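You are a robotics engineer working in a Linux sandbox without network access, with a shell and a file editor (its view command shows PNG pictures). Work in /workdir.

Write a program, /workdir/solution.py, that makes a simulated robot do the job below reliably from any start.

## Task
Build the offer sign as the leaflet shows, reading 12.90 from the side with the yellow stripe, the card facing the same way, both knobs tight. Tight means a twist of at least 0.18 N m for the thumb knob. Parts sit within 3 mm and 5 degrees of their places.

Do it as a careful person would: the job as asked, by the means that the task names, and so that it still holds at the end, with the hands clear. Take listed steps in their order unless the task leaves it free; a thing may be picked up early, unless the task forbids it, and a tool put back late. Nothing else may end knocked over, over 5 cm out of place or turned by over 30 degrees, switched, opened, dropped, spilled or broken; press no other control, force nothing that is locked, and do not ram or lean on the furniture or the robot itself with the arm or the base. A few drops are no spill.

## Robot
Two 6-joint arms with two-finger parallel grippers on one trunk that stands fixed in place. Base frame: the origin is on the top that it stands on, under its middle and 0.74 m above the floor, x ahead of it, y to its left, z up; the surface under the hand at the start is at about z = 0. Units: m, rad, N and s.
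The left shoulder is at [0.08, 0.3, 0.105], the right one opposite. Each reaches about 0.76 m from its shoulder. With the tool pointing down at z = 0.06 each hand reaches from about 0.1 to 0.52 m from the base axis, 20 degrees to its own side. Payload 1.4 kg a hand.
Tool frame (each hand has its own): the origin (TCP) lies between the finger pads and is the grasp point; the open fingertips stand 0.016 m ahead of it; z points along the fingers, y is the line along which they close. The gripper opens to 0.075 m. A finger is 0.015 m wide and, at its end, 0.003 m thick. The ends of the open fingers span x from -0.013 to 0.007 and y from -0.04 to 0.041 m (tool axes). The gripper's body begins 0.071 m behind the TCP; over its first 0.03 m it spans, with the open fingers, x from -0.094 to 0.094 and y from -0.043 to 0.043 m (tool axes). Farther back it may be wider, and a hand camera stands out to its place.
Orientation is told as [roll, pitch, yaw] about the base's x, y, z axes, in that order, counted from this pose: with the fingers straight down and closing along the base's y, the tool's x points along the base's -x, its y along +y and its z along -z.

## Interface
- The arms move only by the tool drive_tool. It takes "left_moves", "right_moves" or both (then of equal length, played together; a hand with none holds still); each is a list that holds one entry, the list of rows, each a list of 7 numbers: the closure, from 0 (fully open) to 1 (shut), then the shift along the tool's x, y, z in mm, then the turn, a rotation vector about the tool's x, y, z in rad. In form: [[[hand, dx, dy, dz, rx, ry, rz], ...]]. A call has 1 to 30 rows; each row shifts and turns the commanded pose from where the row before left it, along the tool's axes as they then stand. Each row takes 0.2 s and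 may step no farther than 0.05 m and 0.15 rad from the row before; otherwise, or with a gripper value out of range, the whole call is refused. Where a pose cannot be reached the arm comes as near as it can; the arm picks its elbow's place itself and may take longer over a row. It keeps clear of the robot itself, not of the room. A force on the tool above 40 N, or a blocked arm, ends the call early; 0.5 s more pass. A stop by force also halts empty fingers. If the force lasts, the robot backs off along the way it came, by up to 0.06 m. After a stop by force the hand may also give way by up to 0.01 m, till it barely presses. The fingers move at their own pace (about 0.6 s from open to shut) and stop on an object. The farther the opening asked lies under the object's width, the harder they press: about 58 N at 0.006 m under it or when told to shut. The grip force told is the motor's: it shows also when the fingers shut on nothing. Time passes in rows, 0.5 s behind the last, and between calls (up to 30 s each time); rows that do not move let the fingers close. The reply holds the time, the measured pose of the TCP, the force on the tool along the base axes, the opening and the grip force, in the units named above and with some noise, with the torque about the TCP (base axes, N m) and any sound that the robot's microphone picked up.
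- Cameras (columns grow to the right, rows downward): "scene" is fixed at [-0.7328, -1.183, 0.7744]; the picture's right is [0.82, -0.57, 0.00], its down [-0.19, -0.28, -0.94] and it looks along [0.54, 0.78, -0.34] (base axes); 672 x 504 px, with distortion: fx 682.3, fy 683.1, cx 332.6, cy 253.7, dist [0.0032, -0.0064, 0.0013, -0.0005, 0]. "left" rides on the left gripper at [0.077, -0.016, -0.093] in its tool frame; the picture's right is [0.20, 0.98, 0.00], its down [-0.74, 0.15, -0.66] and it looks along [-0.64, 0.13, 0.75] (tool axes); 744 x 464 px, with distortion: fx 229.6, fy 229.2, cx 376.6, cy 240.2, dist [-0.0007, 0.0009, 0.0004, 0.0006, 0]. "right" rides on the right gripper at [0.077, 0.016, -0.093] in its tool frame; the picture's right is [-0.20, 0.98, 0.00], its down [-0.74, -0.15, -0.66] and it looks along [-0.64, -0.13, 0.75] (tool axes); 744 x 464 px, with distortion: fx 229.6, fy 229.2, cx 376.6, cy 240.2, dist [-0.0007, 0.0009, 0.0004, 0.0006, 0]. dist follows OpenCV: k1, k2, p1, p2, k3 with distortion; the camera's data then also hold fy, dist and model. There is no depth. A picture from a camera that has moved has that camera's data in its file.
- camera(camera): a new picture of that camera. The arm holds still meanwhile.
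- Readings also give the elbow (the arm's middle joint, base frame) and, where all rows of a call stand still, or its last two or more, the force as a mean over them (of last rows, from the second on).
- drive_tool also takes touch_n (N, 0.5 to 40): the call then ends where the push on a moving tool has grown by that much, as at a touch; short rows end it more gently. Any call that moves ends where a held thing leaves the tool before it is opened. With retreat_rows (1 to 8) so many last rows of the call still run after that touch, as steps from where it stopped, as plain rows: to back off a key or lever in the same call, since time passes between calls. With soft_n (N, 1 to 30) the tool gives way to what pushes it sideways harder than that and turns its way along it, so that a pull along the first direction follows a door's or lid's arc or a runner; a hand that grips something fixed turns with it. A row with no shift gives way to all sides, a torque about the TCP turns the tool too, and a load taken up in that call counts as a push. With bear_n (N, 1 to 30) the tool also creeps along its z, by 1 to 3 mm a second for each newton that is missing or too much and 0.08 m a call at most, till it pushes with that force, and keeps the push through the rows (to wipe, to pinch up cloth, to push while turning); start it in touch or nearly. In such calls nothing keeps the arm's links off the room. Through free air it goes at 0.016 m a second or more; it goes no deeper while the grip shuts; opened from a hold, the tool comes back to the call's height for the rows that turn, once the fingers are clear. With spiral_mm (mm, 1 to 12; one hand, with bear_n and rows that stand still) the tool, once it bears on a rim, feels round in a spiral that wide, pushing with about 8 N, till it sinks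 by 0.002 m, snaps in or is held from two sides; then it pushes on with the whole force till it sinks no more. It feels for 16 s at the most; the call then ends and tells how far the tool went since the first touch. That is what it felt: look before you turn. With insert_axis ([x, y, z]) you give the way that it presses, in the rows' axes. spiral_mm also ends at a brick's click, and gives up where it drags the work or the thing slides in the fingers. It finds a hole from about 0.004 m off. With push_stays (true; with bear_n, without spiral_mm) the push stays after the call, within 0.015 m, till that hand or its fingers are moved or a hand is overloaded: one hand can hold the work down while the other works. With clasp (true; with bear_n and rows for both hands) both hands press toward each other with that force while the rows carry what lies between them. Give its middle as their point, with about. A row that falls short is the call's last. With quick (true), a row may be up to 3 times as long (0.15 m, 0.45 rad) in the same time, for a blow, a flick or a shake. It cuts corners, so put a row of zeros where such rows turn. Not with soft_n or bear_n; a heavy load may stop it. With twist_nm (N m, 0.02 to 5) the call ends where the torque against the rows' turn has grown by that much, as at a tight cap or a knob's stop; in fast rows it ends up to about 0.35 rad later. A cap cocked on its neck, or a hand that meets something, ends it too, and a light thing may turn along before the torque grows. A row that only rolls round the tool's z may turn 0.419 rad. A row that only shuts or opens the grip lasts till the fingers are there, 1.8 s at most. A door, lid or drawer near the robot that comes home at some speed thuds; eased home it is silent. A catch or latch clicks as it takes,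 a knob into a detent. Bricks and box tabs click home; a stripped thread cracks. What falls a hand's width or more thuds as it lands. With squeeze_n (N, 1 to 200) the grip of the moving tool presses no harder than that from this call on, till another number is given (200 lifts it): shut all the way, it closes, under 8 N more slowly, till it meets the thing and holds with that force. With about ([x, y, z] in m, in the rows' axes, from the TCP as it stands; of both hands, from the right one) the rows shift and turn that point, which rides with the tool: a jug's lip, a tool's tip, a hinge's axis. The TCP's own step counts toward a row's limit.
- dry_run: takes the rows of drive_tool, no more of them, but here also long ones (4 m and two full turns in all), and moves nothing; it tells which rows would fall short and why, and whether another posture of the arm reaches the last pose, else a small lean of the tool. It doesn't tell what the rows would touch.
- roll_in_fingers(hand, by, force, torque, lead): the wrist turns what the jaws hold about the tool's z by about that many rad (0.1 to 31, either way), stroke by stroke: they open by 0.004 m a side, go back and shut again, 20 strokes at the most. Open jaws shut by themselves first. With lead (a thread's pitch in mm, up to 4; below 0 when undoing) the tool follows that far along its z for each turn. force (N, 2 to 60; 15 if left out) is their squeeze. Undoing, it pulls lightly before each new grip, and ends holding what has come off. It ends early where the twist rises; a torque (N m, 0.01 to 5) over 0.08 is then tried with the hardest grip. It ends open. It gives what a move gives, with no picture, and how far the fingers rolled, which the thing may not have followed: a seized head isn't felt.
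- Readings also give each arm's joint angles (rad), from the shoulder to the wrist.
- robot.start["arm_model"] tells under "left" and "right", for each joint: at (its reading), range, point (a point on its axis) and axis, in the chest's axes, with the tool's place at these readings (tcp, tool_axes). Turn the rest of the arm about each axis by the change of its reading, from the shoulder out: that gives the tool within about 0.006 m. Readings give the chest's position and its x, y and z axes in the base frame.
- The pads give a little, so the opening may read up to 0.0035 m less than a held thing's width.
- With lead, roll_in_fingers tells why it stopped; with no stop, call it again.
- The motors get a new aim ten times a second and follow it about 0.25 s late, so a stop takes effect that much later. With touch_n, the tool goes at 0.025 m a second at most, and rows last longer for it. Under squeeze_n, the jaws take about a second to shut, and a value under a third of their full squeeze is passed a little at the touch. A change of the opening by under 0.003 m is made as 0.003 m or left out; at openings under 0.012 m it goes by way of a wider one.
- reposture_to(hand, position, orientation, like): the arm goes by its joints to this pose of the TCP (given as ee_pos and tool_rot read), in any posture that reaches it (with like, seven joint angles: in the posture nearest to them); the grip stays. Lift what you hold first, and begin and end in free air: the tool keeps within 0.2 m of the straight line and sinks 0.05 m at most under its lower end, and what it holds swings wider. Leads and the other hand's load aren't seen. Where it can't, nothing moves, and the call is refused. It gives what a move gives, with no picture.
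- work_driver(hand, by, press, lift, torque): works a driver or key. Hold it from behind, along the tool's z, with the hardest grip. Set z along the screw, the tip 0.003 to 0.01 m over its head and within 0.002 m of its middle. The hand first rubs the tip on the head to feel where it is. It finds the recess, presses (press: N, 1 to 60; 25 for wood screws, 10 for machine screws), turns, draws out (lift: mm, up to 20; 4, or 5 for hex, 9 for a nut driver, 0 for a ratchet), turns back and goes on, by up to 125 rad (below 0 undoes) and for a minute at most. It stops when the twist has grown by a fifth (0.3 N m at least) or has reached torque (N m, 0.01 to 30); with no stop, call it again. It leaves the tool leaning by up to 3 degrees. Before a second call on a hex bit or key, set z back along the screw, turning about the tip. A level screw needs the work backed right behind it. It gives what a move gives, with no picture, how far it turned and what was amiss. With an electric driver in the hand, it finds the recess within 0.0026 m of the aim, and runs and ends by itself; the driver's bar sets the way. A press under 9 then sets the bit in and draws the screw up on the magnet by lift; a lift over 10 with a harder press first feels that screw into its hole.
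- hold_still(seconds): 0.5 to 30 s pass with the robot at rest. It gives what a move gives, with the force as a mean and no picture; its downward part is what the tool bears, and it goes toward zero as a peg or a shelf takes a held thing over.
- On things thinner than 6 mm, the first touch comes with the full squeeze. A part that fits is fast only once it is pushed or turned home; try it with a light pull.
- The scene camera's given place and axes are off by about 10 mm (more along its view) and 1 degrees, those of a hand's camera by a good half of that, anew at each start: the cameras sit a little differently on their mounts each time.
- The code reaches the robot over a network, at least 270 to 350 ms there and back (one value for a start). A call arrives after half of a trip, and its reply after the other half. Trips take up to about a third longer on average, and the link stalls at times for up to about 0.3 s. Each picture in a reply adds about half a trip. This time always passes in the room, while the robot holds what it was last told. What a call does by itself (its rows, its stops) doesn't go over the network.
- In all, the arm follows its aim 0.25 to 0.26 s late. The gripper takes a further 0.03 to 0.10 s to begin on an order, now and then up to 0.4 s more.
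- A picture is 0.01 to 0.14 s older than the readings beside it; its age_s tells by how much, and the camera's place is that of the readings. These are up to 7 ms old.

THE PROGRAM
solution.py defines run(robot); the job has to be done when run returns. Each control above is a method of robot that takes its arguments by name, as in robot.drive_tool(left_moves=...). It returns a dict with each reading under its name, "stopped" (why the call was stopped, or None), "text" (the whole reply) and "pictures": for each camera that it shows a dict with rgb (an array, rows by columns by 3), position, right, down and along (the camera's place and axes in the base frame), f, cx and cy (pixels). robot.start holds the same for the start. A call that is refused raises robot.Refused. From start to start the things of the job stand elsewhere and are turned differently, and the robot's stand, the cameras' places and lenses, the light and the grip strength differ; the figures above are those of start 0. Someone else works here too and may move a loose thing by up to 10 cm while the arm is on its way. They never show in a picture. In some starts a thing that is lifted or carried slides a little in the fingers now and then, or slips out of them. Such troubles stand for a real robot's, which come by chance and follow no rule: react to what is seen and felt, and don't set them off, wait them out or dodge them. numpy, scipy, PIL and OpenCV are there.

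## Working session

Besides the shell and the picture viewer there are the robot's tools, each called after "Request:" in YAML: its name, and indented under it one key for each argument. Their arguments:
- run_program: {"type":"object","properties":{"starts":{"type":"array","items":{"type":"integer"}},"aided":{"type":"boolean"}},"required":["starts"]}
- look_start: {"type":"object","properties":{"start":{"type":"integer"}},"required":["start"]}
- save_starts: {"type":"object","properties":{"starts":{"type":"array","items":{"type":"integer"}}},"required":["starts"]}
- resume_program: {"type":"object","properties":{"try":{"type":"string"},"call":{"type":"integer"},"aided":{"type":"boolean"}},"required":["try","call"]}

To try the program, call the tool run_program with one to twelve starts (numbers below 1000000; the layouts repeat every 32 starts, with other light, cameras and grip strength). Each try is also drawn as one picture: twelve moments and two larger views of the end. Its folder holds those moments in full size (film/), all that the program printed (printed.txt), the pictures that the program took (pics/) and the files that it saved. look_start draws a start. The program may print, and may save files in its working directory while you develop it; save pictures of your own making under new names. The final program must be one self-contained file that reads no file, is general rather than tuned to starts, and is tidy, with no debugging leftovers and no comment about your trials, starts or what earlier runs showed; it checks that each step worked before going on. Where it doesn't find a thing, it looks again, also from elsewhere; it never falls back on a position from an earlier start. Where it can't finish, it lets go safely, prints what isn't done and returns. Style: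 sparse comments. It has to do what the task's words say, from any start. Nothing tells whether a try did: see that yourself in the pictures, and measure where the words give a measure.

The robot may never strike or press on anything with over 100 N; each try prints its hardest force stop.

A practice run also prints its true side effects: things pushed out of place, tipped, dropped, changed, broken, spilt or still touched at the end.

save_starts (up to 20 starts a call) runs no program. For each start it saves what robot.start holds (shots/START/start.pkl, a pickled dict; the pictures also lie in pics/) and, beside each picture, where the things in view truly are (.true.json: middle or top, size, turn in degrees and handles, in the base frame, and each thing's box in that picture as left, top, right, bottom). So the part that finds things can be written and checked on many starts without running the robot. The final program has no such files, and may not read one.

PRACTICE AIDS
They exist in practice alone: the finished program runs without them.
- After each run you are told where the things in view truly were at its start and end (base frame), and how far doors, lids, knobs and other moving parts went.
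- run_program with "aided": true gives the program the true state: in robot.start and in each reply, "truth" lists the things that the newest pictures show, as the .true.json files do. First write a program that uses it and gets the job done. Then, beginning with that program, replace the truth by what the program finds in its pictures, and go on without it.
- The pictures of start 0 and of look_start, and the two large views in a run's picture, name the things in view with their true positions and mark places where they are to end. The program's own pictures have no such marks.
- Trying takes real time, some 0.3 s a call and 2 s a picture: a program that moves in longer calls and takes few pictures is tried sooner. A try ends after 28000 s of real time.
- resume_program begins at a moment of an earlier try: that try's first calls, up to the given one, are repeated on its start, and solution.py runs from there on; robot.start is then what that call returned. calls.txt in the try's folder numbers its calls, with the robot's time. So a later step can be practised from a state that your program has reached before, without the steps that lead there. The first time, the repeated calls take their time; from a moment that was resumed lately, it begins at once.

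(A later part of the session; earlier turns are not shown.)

View /workdir/runs/027_start23/film.png

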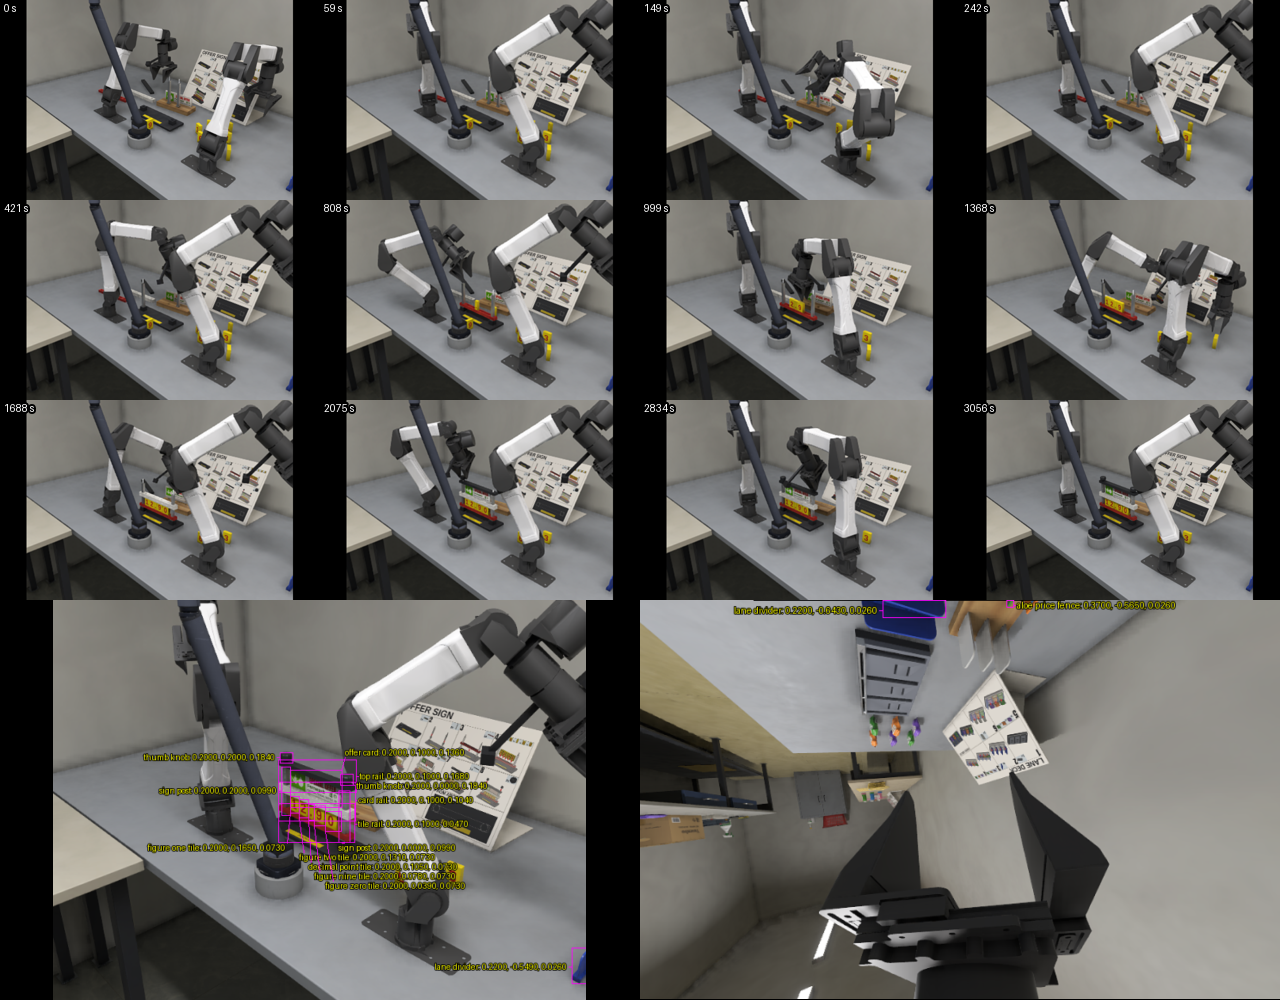

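```bash
cd /workdir; grep -n "tile 0\|=====" runs/027_start23/log.txt | cut -c1-190 | head -90; cat src/j2_read.py
```

```text
1:===== finding the parts call 3 cpu 0 clock 2.8
21:===== drawing far parts nearer call 124 cpu 56 clock 325.6
22:===== the posts call 124 cpu 58 clock 325.6
48:===== the tile rail call 191 cpu 64 clock 473.1
74:===== the price call 264 cpu 75 clock 625.4
146: 509 plan [ 1.9331 -1.      0.      0.    ] tile 0 bel [416.9, -26.3, 25.1] tilt [-2.7, -0.2] yaw 123.6 err [2.9, 0.7, 0.1] 0.6 t0
147: 515 check [0.9091 0.9783 0.76  ] tile 0 bel [416.7, -26.3, 25.1] tilt [-2.9, -0.4] yaw 123.6 err [2.7, 0.7, 0.1] 0.6 t0
148: 517 check [1.     0.9024 0.7143] tile 0 bel [416.6, -26.3, 25.1] tilt [-2.9, -0.5] yaw 123.5 err [2.6, 0.7, 0.1] 0.5 t0
149: 519 at 0.95 tile 0 bel [416.6, -26.3, 25.1] tilt [-2.8, -0.6] yaw 123.5 err [2.6, 0.7, 0.1] 0.5 t0
151: 522 lifted 0.8889 tile 0 bel [416.7, -26.9, 54.0] tilt [-3.1, -9.0] yaw 123.4 err [1.7, 0.1, 1.0] -0.6 t0 hand [1.4, 1.4, 23.8]
153: 528 both [0.9286 1.    ] tile 0 bel [207.7, 17.8, 73.4] tilt [-7.6, -7.0] yaw 70.8 err [0.7, 0.8, 0.4] -0.2 t0 hand [2.8, 0.2, 24.4]
154: 533 check [1.     0.9535] tile 0 bel [205.3, 17.4, 25.0] tilt [-0.0, -0.0] yaw 72.0 err [1.3, 0.4, 0.0] 0.0 t0
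155: 533 plan [0.9246 1.     1.     0.    ] tile 0 bel [205.3, 17.4, 25.0] tilt [-0.0, -0.0] yaw 72.0 err [1.3, 0.4, 0.0] 0.0 t0
156: 540 check [0.875  0.7051] tile 0 bel [205.2, 17.5, 25.1] tilt [0.2, -1.0] yaw 71.8 err [1.2, 0.5, 0.1] -0.2 t0
157: 542 check [0.8571 0.7   ] tile 0 bel [205.2, 17.5, 25.0] tilt [-0.0, -1.4] yaw 71.7 err [1.2, 0.5, 0.0] -0.3 t0
158: 544 at 0.8806 tile 0 bel [205.2, 17.6, 25.1] tilt [-0.4, -2.2] yaw 71.7 err [1.2, 0.6, 0.1] -0.3 t0
160: 549 lifted 1.0 tile 0 bel [203.5, 18.4, 44.5] tilt [28.0, 4.6] yaw 71.3 err [0.5, 1.4, 0.5] -0.7 t2 hand [16.6, 0.1, 14.1]
162: 556 both [1.     0.8793] tile 0 bel [52.8, -4.6, 154.6] tilt [-5.8, 2.1] yaw 0.1 err [-0.2, 0.4, 0.6] -0.9 t0 hand [16.2, -0.6, 14.1]
163: 559 both [0.9394 0.9474] tile 0 bel [65.3, 1.1, 127.5] tilt [8.3, 1.9] yaw 0.5 err [0.3, 0.1, 0.5] -0.5 t1 hand [16.3, -0.4, 14.0]
164: 563 both [0.9394 0.9474] tile 0 bel [65.7, 0.6, 129.7] tilt [-10.8, -3.2] yaw -0.0 err [0.7, -0.4, 0.7] -1.0 t0 hand [16.6, 0.1, 13.6]
165: 564 down 0.010 -0.0007 tile 0 bel [64.0, -0.7, 82.0] tilt [8.0, 2.3] yaw 0.1 err [0.0, 0.3, 1.0] -0.9 t1 hand [16.3, -0.6, 14.3]
166: 567 down 0.010 -0.0003 tile 0 bel [59.2, 0.0, 82.4] tilt [0.2, -0.0] yaw -0.0 err [0.2, 1.0, 1.4] -1.0 t1 hand [16.6, -1.3, 14.5]
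167: 568 down 0.000 0.0014 tile 0 bel [61.4, 1.2, 74.1] tilt [-3.8, -2.7] yaw 0.4 err [0.4, 0.2, 1.1] -0.6 t1 hand [16.6, -0.5, 14.2]
168: 572 both [1.     0.9333] tile 0 bel [61.3, 1.0, 73.3] tilt [1.1, 0.4] yaw 0.6 err [0.3, -0.0, 0.3] -0.4 t0
169: 593 plan [15.6368 -1.      0.      0.    ] tile 0 bel [61.4, 1.0, 73.4] tilt [4.3, 3.7] yaw -179.5 err [0.4, -0.0, 0.4] -0.5 t0
170: 602 check [0.9286] tile 0 bel [61.4, 1.0, 73.4] tilt [4.2, 3.9] yaw -179.5 err [0.4, -0.0, 0.4] -0.5 t0
171: 604 check [0.9767] tile 0 bel [61.4, 1.0, 73.4] tilt [3.9, 3.9] yaw -179.5 err [0.4, -0.0, 0.4] -0.5 t0
172: 606 at 0.96 tile 0 bel [61.4, 1.0, 73.4] tilt [3.4, 3.9] yaw -179.5 err [0.4, -0.0, 0.4] -0.5 t0
174: 612 lifted None tile 0 bel [60.2, 0.5, 104.8] tilt [-8.3, 4.5] yaw -179.2 err [1.2, -0.5, 0.8] -0.2 t1 hand [-3.9, -0.6, 24.0]
176: 619 both [0.8667 0.9615] tile 0 bel [447.5, 127.0, 70.4] tilt [3.4, -3.5] yaw 107.9 err [1.5, 1.0, 0.4] -0.1 t0 hand [-3.4, 1.7, 23.8]
177: 624 check [0.8333] tile 0 bel [449.5, 121.8, 25.0] tilt [-0.3, 0.7] yaw 107.1 err [2.5, 0.8, 0.0] 0.1 t0
178: 625 plan [14.1292 -1.      0.      0.    ] tile 0 bel [449.5, 121.8, 25.0] tilt [-0.3, 0.7] yaw 107.1 err [2.5, 0.8, 0.0] 0.1 t0
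179: 632 check [0.8214] tile 0 bel [449.4, 121.8, 25.1] tilt [-0.1, 0.8] yaw 107.2 err [2.4, 0.8, 0.1] 0.2 t0
180: 634 check [0.8539] tile 0 bel [449.4, 121.9, 25.2] tilt [-0.1, 1.3] yaw 107.2 err [2.4, 0.9, 0.2] 0.2 t0
181: 636 at 0.4255 tile 0 bel [449.4, 121.9, 25.2] tilt [-0.1, 1.3] yaw 107.2 err [2.4, 0.9, 0.2] 0.2 t0
183: 640 lifted 0.9189 tile 0 bel [451.3, 124.2, 56.6] tilt [-0.6, 12.3] yaw 106.9 err [1.3, 1.2, 0.6] -0.1 t0 hand [13.0, 1.8, 19.6]
185: 646 both [0.881 1.   ] tile 0 bel [207.2, -17.6, 66.5] tilt [-175.7, -984.4] yaw 24.2 err [1.2, 0.4, -0.5] 12.2 t90 hand [13.1, 1.1, 19.3]
186: 651 check [0.9016] tile 0 bel [204.9, -18.1, 18.5] tilt [-179.0, -983.8] yaw 62.6 err [0.9, -0.1, -0.5] -17.4 t90
187: 652 plan [3.787 1.    0.    0.   ] tile 0 bel [204.9, -18.1, 18.5] tilt [-179.0, -983.8] yaw 62.6 err [0.9, -0.1, -0.5] -17.4 t90
188: 659 check [0.7416] tile 0 bel [204.6, -18.1, 18.5] tilt [-180.2, -983.6] yaw 77.5 err [0.6, -0.1, -0.5] -2.5 t90
189: 661 check [0.9524] tile 0 bel [204.7, -18.0, 18.5] tilt [-179.0, -983.8] yaw 60.9 err [0.7, -0.0, -0.5] -19.1 t90
190: 663 at 0.8636 tile 0 bel [204.8, -18.0, 18.5] tilt [-177.9, -984.0] yaw 42.8 err [0.8, 0.0, -0.5] -37.2 t90
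192: 666 lifted 0.85 tile 0 bel [202.8, -18.1, 36.7] tilt [-165.5, -986.1] yaw -150.4 err [0.8, -0.1, 0.7] 17.6 t90 hand [5.7, 0.5, 3.9]
194: 674 both [0.9412 0.7568] tile 0 bel [-315.8, -18.6, 52.3] tilt [11.7, 16.5] yaw 57.0 err [-0.8, -0.6, 0.3] 0.0 t180 hand [5.1, 0.4, 4.9]
195: 679 check [0.877  0.7059] tile 0 bel [-320.7, -21.7, 25.0] tilt [-0.0, -0.0] yaw 56.2 err [-0.7, 0.3, 0.0] 0.2 t180
196: 680 plan [0.7145 1.     1.     0.    ] tile 0 bel [-320.7, -21.7, 25.0] tilt [-0.0, -0.0] yaw 56.2 err [-0.7, 0.3, 0.0] 0.2 t180
197: 688 check [0.7644 0.625 ] tile 0 bel [-320.7, -21.5, 25.2] tilt [0.1, -0.5] yaw 56.3 err [-0.7, 0.5, 0.2] 0.3 t180
198: 690 check [0.6738 0.9286] tile 0 bel [-320.8, -21.4, 25.2] tilt [0.1, -0.8] yaw 56.0 err [-0.8, 0.6, 0.2] 0.0 t180
199: 692 at 0.6714 tile 0 bel [-320.8, -21.4, 25.2] tilt [0.6, -1.1] yaw 56.1 err [-0.8, 0.6, 0.2] 0.1 t180
201: 696 lifted 0.8148 tile 0 bel [-320.0, -22.2, 55.4] tilt [1.5, -2.6] yaw 56.3 err [-1.0, -0.2, 1.4] 0.3 t180 hand [15.7, -0.8, 14.4]
203: 702 both [0.8571 0.8596] tile 0 bel [53.6, -4.4, 156.8] tilt [-3.5, -2.0] yaw 0.5 err [0.6, 0.6, 0.8] 0.5 t180 hand [16.8, -0.9, 12.6]
204: 705 both [0.9118 0.8545] tile 0 bel [66.0, 0.9, 128.3] tilt [-1.0, -2.6] yaw 0.4 err [1.0, -0.1, 0.3] 0.4 t180 hand [16.6, -0.1, 12.3]
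205: 706 down 0.010 0.0009 tile 0 bel [64.9, 1.6, 83.5] tilt [3.9, -10.7] yaw 0.1 err [-0.1, 0.6, 0.5] 0.1 t179 hand [15.9, -0.9, 13.1]
206: 707 down 0.010 0.0001 tile 0 bel [59.0, -0.1, 82.8] tilt [-0.8, -3.2] yaw -0.1 err [0.0, 0.9, 0.8] -0.1 t180 hand [16.1, -1.2, 13.2]
207: 708 down 0.000 0.001 tile 0 bel [60.5, 1.2, 73.6] tilt [-3.4, -7.3] yaw -0.1 err [0.5, 0.2, 0.6] -0.1 t179 hand [16.4, -0.5, 12.8]
208: 712 both [1.     0.8387] tile 0 bel [60.6, 0.8, 73.3] tilt [1.6, -2.3] yaw 0.4 err [0.6, -0.2, 0.3] 0.4 t180
209:===== the card rail call 712 cpu 135 clock 1583.4
225:===== the card call 749 cpu 139 clock 1659.3
238:===== the top rail call 784 cpu 143 clock 1725.9
253:===== the knobs call 821 cpu 147 clock 1808.9
# ---------------------------------------------------------------- reading the tiles

def oval(x, z, half_width, half_height):
    return rot(2, np.arange(17) * np.pi / 8)[:, :2, 0] * (half_width, half_height) + (x, z)


# The pen strokes of the figures, in mm from the middle of a tile's face.
STROKES = {"1": [[(-6, 8), (0.5, 12), (0.5, -11)], [(-7, -11), (8, -11)]],
           "2": [[(-6.5, 6.5), (-5, 10), (0, 11.5), (4.5, 10), (6.2, 6), (4.5, 2), (-4, -5.5), (-6.8, -11), (7.5, -11)]],
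           "3": [[(-6.5, 7), (-4.5, 10.5), (0, 11.5), (4.5, 10), (6, 6), (4, 2), (-1.5, 0.5), (4, -1), (6.7, -5.5),
                  (5, -10), (0, -11.7), (-5, -10.2), (-7, -6.5)]],
           "9": [oval(-0.3, 4.3, 6.3, 7), [(6.5, 4), (6.5, -3), (4.5, -9.5), (0, -11.7), (-4, -10.5), (-6, -7.5)]],
           "0": [oval(0, 0, 6.5, 11.6)], ".": [oval(0, -11, 1, 1)]}
STROKES["6"] = [-np.array(stroke) for stroke in STROKES["9"]]
MARKS, PRICE = "".join(STROKES), "12.90"


@cache
def figure(mark):
    """The ink on a face, a pixel to the mm."""
    ink = np.zeros((47 * 8, 33 * 8), np.uint8)
    lines = [np.int32((np.array(stroke) * [1, -1] + [16.5, 23.5]) * 8) for stroke in STROKES[mark]]
    cv2.polylines(ink, lines, False, 255, 32)
    return cv2.resize(ink, (33, 47), interpolation=cv2.INTER_AREA).astype(np.float32) / 255


def misfits(picture, T, reach, boxes):
    """How much worse than a blank each mark fits the front of a tile at T, over reach mm to either side."""
    face = apply(T, grid(range(18, -19, -1), [-7], range(-reach, reach + 1))[:, ::-1] * MM)
    ray = apply(inv(T), pos(picture.pose())) + 0.007 * EY
    u = picture.pixels(apply(inv(picture.pose()), face)).reshape(37, -1, 2)
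    steps = np.array([u[18, 1] - u[18, 0], u[19, 0] - u[18, 0]])
    area = abs(np.linalg.det(steps))
    if ray[1] > -0.2 * norm(ray) or area < 0.14 or in_sight(picture, face[::7], boxes).mean() < 0.93:
        return np.zeros(len(MARKS))
    r, g, _ = cv2.split(picture.sample(u))
    ink = (r - g) / np.median(r)
    ink = (ink - ink.mean()).ravel()
    blur = np.exp(-0.5 * (norm(grid(range(-8, 9), range(-8, 9))[:, ::-1] @ steps) / 0.85) ** 2).reshape(17, 17)
    costs = []
    for mark in MARKS:
        model = cv2.filter2D(figure(mark), -1, blur / blur.sum())[:, 13 - reach:20 + reach]
        models = np.lib.stride_tricks.sliding_window_view(model, u.shape[:2]).reshape(-1, ink.size)
        models = models - models.mean(1, keepdims=True)
        depth = np.clip(models @ ink / (norm(models) ** 2 + 1e-6), 0.25, 0.8)
        costs.append(((ink - depth[:, None] * models) ** 2).mean(1).min())
    return 10 * min(area, 0.6) * np.log((np.array(costs) + 2e-4) / ((ink ** 2).mean() + 2e-4))


class Reader(Surveyor):
    """Tells the tiles apart, and their fronts from their backs."""

    def facings(self, tile, upright=True):
        """The poses that look the same as a tile's own but for the print."""
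        turns = rot(2, np.arange(0, 4, 1 if tile.shape is TILES["."] else 2) * QUARTER)
        return tile.T @ frame(R=turns if upright else np.concatenate([turns, turns @ rot(1, np.pi)]))

    def doubts(self, tile, poses):
        reach, boxes = (5 if tile.shape is TILES["."] else 12), self.boxes([tile])
        return np.array([sum(misfits(picture, T, reach, boxes) for picture in self.pictures) for T in poses])

    def look_at_fronts(self, poses, used):
        """Take a picture of as many of these tiles' fronts as can be; False if none can be shown."""
        points, fronts = apply(poses, -0.007 * EY), -poses[:, :3, 1]

        def merit(shown, rays, q):
            area = (unit(rays) * fronts).sum(-1) * (0.23 / np.maximum(norm(rays), 0.15)) ** 2
            fresh = np.prod([ramp(norm(q - other), 0.1, 0.6) for other in used], 0)
            return fresh * (shown * ramp(area, 0.12, 0.6)).sum(1)

        (q, worth), arm = max(((self.viewpoint(arm, points + 0.003 * fronts, merit), arm) for arm in self.arms),
                              key=lambda option: option[0][1])
        if worth > 0.1:
            used.append(q)
            self.park(self.other(arm))
            if self.visit(arm, q):
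                self.look(arm)
        return worth > 0.1

    def read_tiles(self):
        """Give each tile its mark and turn it the right way round, with closer looks where needed."""
        tiles, used = [tile for tile in self.tiles if tile.T is not None], []
        while True:
            poses = [self.facings(tile) for tile in tiles]
            doubts = [self.doubts(tile, ways) + 4 * ((tile.shape is TILES["."]) != (np.array([*MARKS]) == "."))
                      for tile, ways in zip(tiles, poses)]
            costs = np.array([doubt.min(0) for doubt in doubts])
            pairs, sure, unread = list(zip(*linear_sum_assignment(costs))), {}, []
            for i, k in pairs:
                rival = costs + 1e3 * np.outer(np.arange(len(tiles)) == i, np.arange(len(MARKS)) == k)
                lead = rival[linear_sum_assignment(rival)].sum() - costs[linear_sum_assignment(costs)].sum()
                sure[MARKS[k]] = min(lead, np.diff(np.sort(doubts[i][:, k]))[0])
                if min(sure[MARKS[k]], -costs[i, k]) < 3:
                    unread += list(poses[i][doubts[i].min(1) < 2.5])
            done = all(min(sure[MARKS[k]], -costs[i, k]) >= 3 for i, k in pairs if MARKS[k] in PRICE)
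            note("read " + " ".join("%s:%.1f" % x for x in sure.items()), len(unread), None)
            if done or not unread or len(used) >= 10 or not self.look_at_fronts(np.array(unread), used):
                break
        if min(sure.get(mark, 0) for mark in PRICE) < 1.5:
            raise Failure("the tiles can't all be read")
        for i, k in pairs:
            tiles[i].name, tiles[i].shape = "tile " + MARKS[k], TILES[MARKS[k]]
            self.settle_on(tiles[i], poses[i][doubts[i][:, k].argmin()], self.pictures)

    def read_again(self, tile):
        """Turn a tile that has been moved the right way round; False if its print can't be seen."""
        used, k = [], MARKS.index(tile.name[-1])
        while True:
            poses = self.facings(tile, upright=False)
            doubts = self.doubts(tile, poses)[:, k] - 1.5 * poses[:, 2, 2]
            sure = doubts.min() < -3 and np.diff(np.sort(doubts))[0] > 2
            if sure or len(used) >= 4 or not self.look_at_fronts(poses[doubts <= max(doubts.min(), 2.5)], used):
                tile.T = poses[doubts.argmin()]
                return sure
```

```bash
cd /workdir; grep -n "" runs/027_start22/log.txt | sed -n '/the price/,$p' | grep -v "check\| at \|watch\|gap" | cut -c1-200 | head -90
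```

```text
76:===== the price call 259 cpu 87 clock 636.2
77: 261 plan [ 1.006 -1.     1.     0.   ] tile . bel [21.5, -169.1, 25.3] tilt [-0.0, 2.8] yaw 133.5 err [0.5, -1.1, 0.3] 0.5 t0
82: 278 lifted None tile . bel [23.3, -170.3, 44.4] tilt [-24.2, 12.7] yaw 133.8 err [0.3, -1.3, 1.4] 0.8 t2 hand [1.3, -1.2, 13.2]
84: 284 both [0.84 0.92] tile . bel [8.8, -5.0, 158.1] tilt [8.5, 26.1] yaw -0.4 err [0.8, 0.0, 2.1] 0.6 t1 hand [2.2, 0.8, 12.8]
85: 287 both [0.9  0.75] tile . bel [-4.7, -1.3, 131.2] tilt [12.0, 10.1] yaw -0.3 err [0.3, -0.3, 1.2] -0.3 t1 hand [1.7, 0.4, 12.2]
86: 295 both [1.   0.72] tile . bel [-2.8, 1.0, 124.0] tilt [-11.7, -5.5] yaw -0.2 err [0.2, 0.0, 1.0] -0.2 t1 hand [1.7, 0.2, 11.9]
87: 303 both [0.875 0.68 ] tile . bel [-4.4, -0.2, 126.1] tilt [-6.6, 2.2] yaw 0.0 err [0.6, -0.2, 1.1] 0.0 t0 hand [1.8, 0.7, 12.0]
88: 311 both [0.75 0.84] tile . bel [-3.9, 2.3, 128.4] tilt [-4.4, 0.7] yaw -0.2 err [0.1, 0.3, 1.4] -0.2 t0 hand [1.9, 0.1, 12.8]
89: 318 down 0.010 -0.008 tile . bel [-4.7, 1.1, 75.0] tilt [-25.3, 3.1] yaw -0.1 err [1.3, 2.1, 1.0] -1.1 t1 hand [2.9, 1.3, 11.2]
90: 319 down 0.010 -0.0082 tile . bel [-6.0, 0.5, 74.7] tilt [-15.8, 2.2] yaw 0.0 err [1.0, 1.5, 1.7] -1.0 t1 hand [3.0, 1.0, 12.2]
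91: 320 down 0.000 0.001 tile . bel [-5.1, 1.1, 74.0] tilt [3.0, -2.0] yaw -0.1 err [0.9, 2.1, 1.0] -1.1 t1 hand [2.8, 0.9, 11.3]
92: 324 both [0.7826 0.8958] tile . bel [-6.0, -0.1, 73.1] tilt [-11.1, 1.5] yaw 0.3 err [0.0, 0.9, 0.1] -0.7 t0
93: 324 plan [1.7116 1.     0.     0.    ] tile 2 bel [-0.5, 278.5, 25.1] tilt [-0.2, -6.0] yaw 114.8 err [-0.5, 1.5, 0.1] -0.2 t0
98: 342 lifted 0.9608 tile 2 bel [-0.7, 277.1, 45.3] tilt [7.3, 13.4] yaw 114.6 err [-0.7, 2.1, 0.3] 0.6 t1 hand [-0.2, -1.8, 12.3]
100: 349 both [0.8667 1.    ] tile 2 bel [-374.6, -93.0, 74.7] tilt [4.6, -4.7] yaw -103.1 err [-2.6, 0.0, 0.7] -0.1 t1 hand [2.5, -0.2, 10.9]
102: 354 plan [0.6542 1.     1.     0.    ] tile 2 bel [-379.9, -93.1, 25.0] tilt [0.5, 0.1] yaw -101.4 err [-2.9, -0.1, -0.0] 0.6 t0
107: 370 lifted 0.8333 tile 2 bel [-379.7, -94.4, 52.5] tilt [-8.3, -0.0] yaw -101.6 err [-2.7, -1.4, -0.5] -0.6 t1 hand [-12.9, 2.5, 22.6]
109: 377 both [0.9143 0.8   ] tile 2 bel [-35.4, -0.9, 145.6] tilt [-9.1, 19.8] yaw 0.3 err [-0.4, 0.1, 1.6] 0.3 t1 hand [-13.5, 0.2, 22.9]
110: 380 both [0.6667 0.8947] tile 2 bel [-34.7, 0.1, 127.4] tilt [-10.0, 11.8] yaw 0.1 err [0.3, 0.1, 1.4] 0.1 t1 hand [-12.8, 0.3, 22.5]
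111: 381 down 0.010 0.0012 tile 2 bel [-34.9, -0.6, 84.0] tilt [7.7, -2.0] yaw -0.3 err [0.1, 1.4, 1.0] -0.3 t1 hand [-13.1, -1.0, 22.1]
112: 385 down 0.010 0.0004 tile 2 bel [-30.2, -0.8, 83.2] tilt [0.7, 3.2] yaw -0.2 err [-0.2, 1.2, 1.2] -0.2 t0 hand [-13.4, -0.8, 22.3]
113: 386 down 0.000 0.0068 tile 2 bel [-31.2, -2.3, 79.6] tilt [2.1, 3.6] yaw 0.2 err [-0.2, 1.7, 0.6] 0.2 t0 hand [-13.4, -1.3, 21.7]
114: 387  wiggled 0.0072 tile 2 bel [-31.7, -3.1, 80.0] tilt [-1.4, 5.7] yaw -0.1 err [-0.7, 0.9, 1.0] -0.1 t0 hand [-13.9, -0.5, 22.1]
115: 388  wiggled 0.0046 tile 2 bel [-31.3, 1.4, 77.5] tilt [13.7, -5.2] yaw 0.4 err [0.7, 1.4, 0.5] 0.4 t1 hand [-12.5, -1.0, 21.6]
116: 389  wiggled 0.0049 tile 2 bel [-27.6, -1.2, 77.8] tilt [-12.8, -7.7] yaw 0.0 err [-0.6, -0.2, 0.8] 0.0 t1 hand [-13.8, 0.6, 21.9]
117: 389 trouble: the tile 2 does not go in None tile 2 bel [-27.6, -1.2, 77.8] tilt [-12.8, -7.7] yaw 0.0 err [-0.6, -0.2, 0.8] 0.0 t1 hand [-13.8, 0.6, 21.9]
118: 392 both [0.8 0.9] tile 2 bel [-27.4, -1.1, 131.3] tilt [-19.4, -11.0] yaw 0.2 err [-0.4, 0.9, 1.3] 0.2 t1 hand [-13.8, -0.4, 22.6]
120: 399 both [0.7714 0.9   ] tile 2 bel [-34.4, 0.6, 146.5] tilt [-0.1, -6.1] yaw -0.7 err [-0.4, 0.6, 1.5] 0.3 t1 hand [-13.4, -0.3, 22.3]
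121: 402 both [0.8235 0.9   ] tile 2 bel [-35.1, -1.1, 131.3] tilt [-1.0, -4.6] yaw 0.0 err [-0.1, -0.1, 1.3] 0.0 t0 hand [-13.1, 0.3, 21.8]
122: 407 both [0.8529 0.8947] tile 2 bel [-34.2, -0.5, 129.4] tilt [-3.1, 2.2] yaw 0.2 err [-0.2, 0.5, 2.4] -0.8 t0 hand [-13.3, -0.3, 22.9]
123: 408 down 0.010 0.0002 tile 2 bel [-35.9, 0.2, 83.0] tilt [0.8, 6.1] yaw 0.4 err [-0.9, 1.2, 2.0] -0.6 t1 hand [-13.9, -1.0, 22.5]
124: 409 down 0.010 0.0004 tile 2 bel [-30.0, 0.8, 83.2] tilt [1.9, 5.0] yaw -0.2 err [-0.0, 0.8, 1.2] -0.2 t1 hand [-13.1, -0.6, 21.7]
125: 410 down 0.000 0.002 tile 2 bel [-30.0, 0.0, 74.8] tilt [-0.7, 4.1] yaw -0.2 err [1.0, 1.0, 1.8] -0.2 t1 hand [-12.0, -0.9, 22.3]
126: 414 both [0.96   0.9048] tile 2 bel [-30.7, -0.6, 73.5] tilt [-4.0, 0.6] yaw 0.1 err [0.3, 0.4, 0.5] 0.1 t0
127: 414 plan [1.5183 1.     1.     0.    ] tile 9 bel [73.2, -124.5, 25.4] tilt [0.7, 3.2] yaw 74.9 err [0.2, -0.5, 0.4] -0.1 t0
132: 430 lifted 1.0 tile 9 bel [71.0, -124.5, 50.9] tilt [-0.9, -17.9] yaw 74.8 err [1.0, 0.5, -0.1] -0.2 t0 hand [15.3, 1.1, 24.8]
134: 436 both [0.9318 0.76  ] tile 9 bel [29.6, -1.8, 154.5] tilt [1.1, 6.5] yaw -0.4 err [-0.4, 0.2, 1.5] -0.4 t1 hand [15.2, 0.0, 25.6]
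135: 439 both [0.9024 0.8235] tile 9 bel [28.4, 0.2, 127.2] tilt [4.9, 6.8] yaw -0.1 err [-0.6, 0.2, 1.2] -0.1 t1 hand [15.0, 0.1, 25.2]
136: 440 down 0.010 0.0003 tile 9 bel [29.2, -0.5, 83.1] tilt [1.9, 5.6] yaw -0.2 err [1.2, 0.5, 1.1] -0.2 t1 hand [16.7, -0.3, 24.6]
137: 442 down 0.010 0.0003 tile 9 bel [23.9, 0.1, 83.0] tilt [0.2, -0.2] yaw 0.1 err [-0.1, 0.1, 1.0] -0.9 t1 hand [15.4, 0.1, 24.9]
138: 443 down 0.000 0.0017 tile 9 bel [29.9, 0.5, 74.5] tilt [-24.4, -0.9] yaw -0.5 err [0.9, 0.5, 0.5] -0.5 t1 hand [16.3, -0.3, 24.1]
139: 447 both [0.8    0.8857] tile 9 bel [29.7, 0.5, 73.6] tilt [2.2, 2.7] yaw -0.0 err [-0.3, 0.5, 0.6] -0.0 t0
140: 447 plan [ 2.4102 -1.      0.      0.    ] tile 1 bel [355.0, -2.1, 24.8] tilt [-3.5, -0.9] yaw 151.3 err [1.0, -0.1, -0.2] 0.3 t0
145: 461 lifted 1.0 tile 1 bel [355.9, -3.8, 51.5] tilt [-12.0, -5.3] yaw 151.2 err [1.9, 0.2, 0.5] 0.2 t1 hand [0.8, 1.7, 13.6]
147: 468 both [0.8947 0.7561] tile 1 bel [77.6, -92.3, 76.2] tilt [-1.3, -5.5] yaw -48.7 err [0.6, -0.3, 1.2] 0.3 t1 hand [-0.5, -0.7, 13.3]
149: 473 plan [1.1385 1.     1.     0.    ] tile 1 bel [79.3, -92.2, 25.0] tilt [0.4, 0.6] yaw -48.4 err [0.3, -0.2, -0.0] 0.6 t0
154: 491 lifted 0.9 tile 1 bel [77.3, -93.0, 52.0] tilt [7.6, 8.8] yaw -48.1 err [0.3, -1.0, -0.0] -0.1 t1 hand [-11.7, 0.6, 28.6]
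156: 498 both [0.9714] tile 1 bel [-68.9, 0.8, 132.0] tilt [-0.7, -1.4] yaw 0.6 err [0.1, -0.2, 1.0] -0.4 t0 hand [-11.5, 0.5, 29.4]
157: 501 both [0.9412 0.9167] tile 1 bel [-67.3, -1.9, 129.2] tilt [1.5, 8.2] yaw 1.2 err [0.7, 1.1, 0.2] 1.2 t1 hand [-11.4, -0.3, 28.6]
158: 507 both [0.8529] tile 1 bel [-67.7, -1.1, 129.5] tilt [-4.7, 6.6] yaw 0.5 err [0.3, 0.9, 0.5] 1.5 t0 hand [-12.0, -0.1, 28.8]
159: 510 both [0.8857] tile 1 bel [-67.3, -1.0, 129.4] tilt [-6.3, 6.2] yaw 0.7 err [0.7, 1.0, 0.4] 1.7 t0 hand [-12.0, -0.2, 28.6]
160: 513 both [0.8857] tile 1 bel [-67.4, -0.9, 129.0] tilt [-3.5, 6.7] yaw 0.7 err [0.6, 1.1, 1.0] 1.7 t0 hand [-12.2, -0.2, 29.3]
161: 515 down 0.010 0.0004 tile 1 bel [-67.6, 0.8, 83.2] tilt [0.8, 3.8] yaw 0.1 err [0.4, 1.8, 0.2] 2.1 t0 hand [-12.4, -0.9, 28.6]
162: 516 down 0.010 -0.0002 tile 1 bel [-62.1, 0.9, 82.6] tilt [-1.7, 1.8] yaw 0.3 err [1.9, 0.9, 0.6] 1.3 t0 hand [-11.0, -0.1, 28.9]
163: 517 down 0.000 0.0005 tile 1 bel [-61.6, 0.8, 73.3] tilt [-2.2, -2.0] yaw -0.0 err [1.4, 1.8, 0.3] 1.0 t0 hand [-11.5, -1.0, 28.7]
164: 521 both [0.8235 0.6364] tile 1 bel [-63.1, -0.1, 72.8] tilt [-2.6, 0.2] yaw -0.7 err [-0.1, 0.9, -0.2] 0.3 t0
165: 521 plan [ 1.8525 -1.      0.      0.    ] tile 0 bel [414.0, 151.2, 24.7] tilt [-6.7, -2.9] yaw -92.6 err [2.0, 1.2, -0.3] -0.6 t0
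170: 538 lifted 1.0 tile 0 bel [412.6, 155.1, 52.4] tilt [-6.5, -18.3] yaw -92.3 err [1.6, 2.1, 0.4] 0.7 t1 hand [-7.4, 1.4, 14.4]
172: 545 both [0.9429 1.    ] tile 0 bel [114.4, -89.6, 71.9] tilt [-14.1, -7.3] yaw 21.3 err [-0.6, -0.6, -0.1] 0.3 t1 hand [-9.1, -0.6, 15.5]
174: 550 plan [0.8561 1.     1.     0.    ] tile 0 bel [113.7, -93.2, 25.0] tilt [0.6, -0.2] yaw 22.6 err [-0.3, -0.2, -0.0] 0.6 t0
179: 566 lifted 1.0 tile 0 bel [115.6, -89.7, 51.6] tilt [2.6, 7.8] yaw 22.3 err [1.6, 0.3, 0.6] -0.7 t0 hand [15.9, 0.5, 13.7]
181: 572 both [0.9756 0.92  ] tile 0 bel [53.2, -7.6, 153.7] tilt [-8.9, 9.8] yaw 0.1 err [0.2, 0.4, 0.7] -0.9 t1 hand [15.7, -0.5, 13.5]
182: 575 both [0.8788 0.9804] tile 0 bel [65.7, -0.3, 129.7] tilt [-11.3, 3.7] yaw -0.1 err [0.7, -0.3, 0.7] -1.1 t0 hand [15.7, 0.2, 13.2]
183: 581 both [0.9697 0.9423] tile 0 bel [64.7, -0.5, 128.8] tilt [-0.3, 5.1] yaw 0.2 err [0.7, 0.5, 0.8] -0.8 t1 hand [15.8, -0.6, 13.3]
184: 584 both [0.9697 0.9423] tile 0 bel [65.3, 0.1, 129.2] tilt [-5.0, 3.3] yaw 0.1 err [0.3, 0.1, 1.2] -0.9 t0 hand [15.5, -0.2, 14.0]
185: 585 down 0.010 0.0047 tile 0 bel [73.7, 2.5, 87.5] tilt [-30.5, -11.5] yaw -0.8 err [1.7, 1.5, -0.5] -0.8 t3 hand [15.5, -1.5, 11.7]
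186: 586  wiggled 0.0034 tile 0 bel [72.9, 3.3, 86.2] tilt [-30.9, -9.4] yaw -0.2 err [1.9, 1.3, -0.8] -1.2 t3 hand [15.5, -1.3, 11.3]
187: 587  wiggled 0.0025 tile 0 bel [73.1, 3.3, 85.3] tilt [-26.6, -6.1] yaw -0.4 err [1.1, 1.3, -0.7] -1.4 t3 hand [14.9, -1.4, 11.9]
188: 591 down 0.010 0.0054 tile 0 bel [71.4, 3.9, 88.2] tilt [-46.5, -9.3] yaw -0.8 err [1.4, 1.9, -0.8] -0.8 t2 hand [15.1, -2.0, 11.6]
189: 592  wiggled 0.0071 tile 0 bel [70.9, 4.8, 89.9] tilt [-50.0, -7.9] yaw -0.5 err [0.9, 1.8, -1.1] -0.5 t2 hand [14.5, -1.9, 11.8]
190: 593  wiggled 0.0085 tile 0 bel [71.1, 4.3, 91.3] tilt [-42.6, -15.3] yaw -0.4 err [1.1, 1.3, -0.7] -1.4 t2 hand [14.9, -1.4, 11.9]
191: 594  wiggled 0.0107 tile 0 bel [70.9, 6.0, 93.5] tilt [-42.9, -13.7] yaw -0.4 err [0.9, 2.0, -0.5] -0.4 t2 hand [14.9, -2.1, 12.2]
192: 594 trouble: the tile 0 does not go in None tile 0 bel [70.9, 6.0, 93.5] tilt [-42.9, -13.7] yaw -0.4 err [0.9, 2.0, -0.5] -0.4 t2 hand [14.9, -2.1, 12.2]
193: 597 both [0.9474 0.98  ] tile 0 bel [71.1, 6.8, 129.4] tilt [16.1, -9.5] yaw -0.2 err [1.1, 0.8, 0.4] -1.2 t2 hand [15.6, -0.9, 11.4]
195: 605 both [0.5357 0.9792] tile 0 bel [143.3, -95.3, 67.4] tilt [30.5, 12.1] yaw 16.0 err [2.3, -0.3, 0.4] -1.0 t3 hand [16.4, 0.8, 10.7]
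197: 610 plan [1.458 1.    1.    0.   ] tile 0 bel [152.8, -91.9, 25.0] tilt [-0.4, -0.5] yaw 16.2 err [2.8, 0.1, -0.0] -0.8 t0
202: 623 lifted 0.9811 tile 0 bel [151.9, -93.6, 52.2] tilt [-17.8, -12.6] yaw 16.2 err [1.9, -0.6, 0.2] 0.2 t0 hand [19.8, 1.3, 16.4]
204: 629 both [0.8542 0.8889] tile 0 bel [56.0, -9.0, 155.5] tilt [17.3, -2.6] yaw -0.8 err [1.0, 0.0, 0.5] -0.8 t1 hand [20.0, 0.0, 17.1]
205: 632 both [0.8857 0.9434] tile 0 bel [65.1, -0.6, 128.8] tilt [-13.2, 7.8] yaw 0.1 err [0.1, 0.4, 1.8] -0.9 t0 hand [19.8, -0.3, 18.3]
206: 640 both [0.9429 0.9623] tile 0 bel [65.6, -0.2, 129.2] tilt [5.5, 4.8] yaw 0.2 err [0.6, -0.2, 1.2] -0.8 t1 hand [19.7, 0.3, 17.7]
207: 641 down 0.010 0.021 tile 0 bel [78.2, 1.2, 103.7] tilt [-81.9, -16.2] yaw -1.2 err [4.2, 1.2, -3.3] -1.2 t8 hand [19.4, -1.1, 11.8]
208: 642  wiggled 0.0219 tile 0 bel [69.3, 0.9, 104.7] tilt [-19.4, -13.1] yaw -0.1 err [6.3, -0.1, -2.3] -1.1 t12 hand [22.1, 0.3, 11.4]
209: 643  wiggled 0.0215 tile 0 bel [67.6, 3.4, 104.4] tilt [-16.4, -12.9] yaw -0.1 err [4.6, 2.4, -2.6] -1.1 t12 hand [20.5, -2.3, 12.2]
210: 644  wiggled 0.0218 tile 0 bel [68.3, -0.3, 104.6] tilt [-16.5, -5.7] yaw -0.2 err [5.3, 0.7, -2.4] -1.2 t12 hand [21.2, -0.6, 11.9]
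211: 644 trouble: the tile 0 does not go in None tile 0 bel [68.3, -0.3, 104.6] tilt [-16.5, -5.7] yaw -0.2 err [5.3, 0.7, -2.4] -1.2 t12 hand [21.2, -0.6, 11.9]
212: 647 both [0.9767 0.98  ] tile 0 bel [62.3, -3.0, 131.5] tilt [236.7, 11.8] yaw 0.5 err [0.3, 0.0, 1.5] 0.5 t13 hand [20.8, -0.0, 12.6]
214: 655 both [0.7742 0.9184] tile 0 bel [182.3, -59.7, 73.5] tilt [-3.7, 3.8] yaw 6.0 err [0.3, 0.3, 0.5] 0.0 t1 hand [20.3, -0.2, 11.5]
216: 660 plan [1.3291 1.     1.     0.    ] tile 0 bel [187.9, -58.0, 25.0] tilt [-0.7, -0.3] yaw 4.9 err [0.9, 0.0, -0.0] -1.1 t0
221: 674 lifted 1.0 tile 0 bel [188.2, -58.6, 53.7] tilt [1.2, 5.7] yaw 4.5 err [1.2, 0.4, -0.3] -0.5 t1 hand [19.6, -0.1, 17.0]
223: 680 both [0.9574 0.9107] tile 0 bel [55.6, -6.7, 155.6] tilt [-7.1, 2.3] yaw 0.0 err [0.6, 0.3, 1.6] 0.0 t1 hand [21.0, -0.2, 18.0]
```

```bash
cd /workdir; cat > dev/flip.py <<'E'
from off import *
for f in sorted(glob.glob('/workdir/runs/02[57]_*/s4.pkl')):
    j=restore(f);o=[]
    for t in j.tiles:
        if t.T is not None and t.name[-1] in PRICE:
            d=j.doubts(t,j.facings(t,False))[:,MARKS.index(t.name[-1])];o.append(t.name[-1]+str(np.round(d[[0,len(d)//2]],1)))
    print(f[14:-7],len(j.pictures),*sorted(o))
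E
export OMP_NUM_THREADS=1; python dev/flip.py
```

```text
025_start1 2 .[-14.4   2.4] 0[-11.5 -10.4] 1[-12.4  -5.5] 2[-14.9  -6.3] 9[-13.4  -5.9]
025_start10 3 .[-31.2   4.4] 0[-28.5 -26.9] 1[-13.6  -5.6] 2[-28.4 -12.4] 9[-26.3 -10.9]
025_start15 3 .[-32.7   4. ] 0[-25.2 -25.5] 1[-12.8  -5.5] 2[-27.7 -11.2] 9[-22.6 -10.8]
025_start17 3 .[-46.2   6. ] 0[-15.7 -15.3] 1[-23.5 -11.2] 2[-48.7 -18.3] 9[-42.4 -14.8]
025_start4 3 .[-49.    6.7] 0[-16.  -15.3] 1[-32.  -16.2] 2[-40.7 -18.7] 9[-41.  -15.9]
025_start6 3 .[-53.3   5.4] 0[-15.8 -15.6] 1[-28.2 -10.3] 2[-47.4 -17.1] 9[-45.3 -16.2]
025_start7 3 .[-31.5   4. ] 0[-14.1 -13.9] 1[-27.  -10.1] 2[-27.  -10.2] 9[-25.5  -9.1]
027_start21 2 .[-16.    2.1] 0[-12.6 -10.3] 1[-12.5  -5. ] 2[-14.4  -6. ] 9[-14.3  -5.9]
027_start23 1 .[0. 0.] 0[0. 0.] 1[0. 0.] 2[0. 0.] 9[0. 0.]
027_start24 3 .[-42.6   8.7] 0[-37.7 -35.3] 1[-10.6  -5.6] 2[-38.6 -17.5] 9[-38.5 -17.3]
027_start25 2 .[-17.9   2.1] 0[-16.7 -16.7] 1[-12.4  -4.9] 2[-15.2  -5.4] 9[-16.4  -5.4]
027_start26 2 .[-11.8   3.6] 0[-15.  -14.2] 1[-7.3 -3.5] 2[-11.9  -6.2] 9[-11.8  -5.2]
```

```bash
cd /workdir; cat > dev/show.py <<'E'
# python dev/show.py run call[:zoom] ... : raw pictures side by side
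import sys,os,cv2,numpy as np
d=sys.argv[1]
calls=[int(l.split()[0]) for l in open(f'/workdir/runs/{d}/calls.txt') if l.split() and l.split()[0].isdigit() and l.split()[-1]=='camera']
pics=sorted([f for f in os.listdir(f'/workdir/runs/{d}/pics') if f.endswith('png') and not f.startswith('000')],key=lambda f:int(f.split('_')[0]))
names=dict(zip(calls,pics[-len(calls):]));ims=[]
for a in sys.argv[2:]:
    a=[float(x) for x in a.split(':')];c=max(k for k in names if k<=a[0]);im=cv2.imread(f'/workdir/runs/{d}/pics/{names[c]}')[::-1,::-1].copy()
    if len(a)>1:
        z=a[1];cx,cy=a[2:4] if len(a)>2 else (372,232);im=cv2.warpAffine(im,np.array([[z,0,372-z*cx],[0,z,232-z*cy]]),(744,464),flags=cv2.INTER_CUBIC)
    cv2.putText(im,'%d %s'%(c,names[c][4:-4]),(5,20),0,.7,(0,255,0),2);ims.append(im)
while len(ims)%2: ims.append(ims[0]*0)
cv2.imwrite('/workdir/view/a.png',np.vstack([np.hstack(ims[k:k+2]) for k in range(0,len(ims),2)]))
E
python dev/show.py 027_start22 438:2 439:2 446:2 447:2 583:2 584:2
```

```text
(no output)
```

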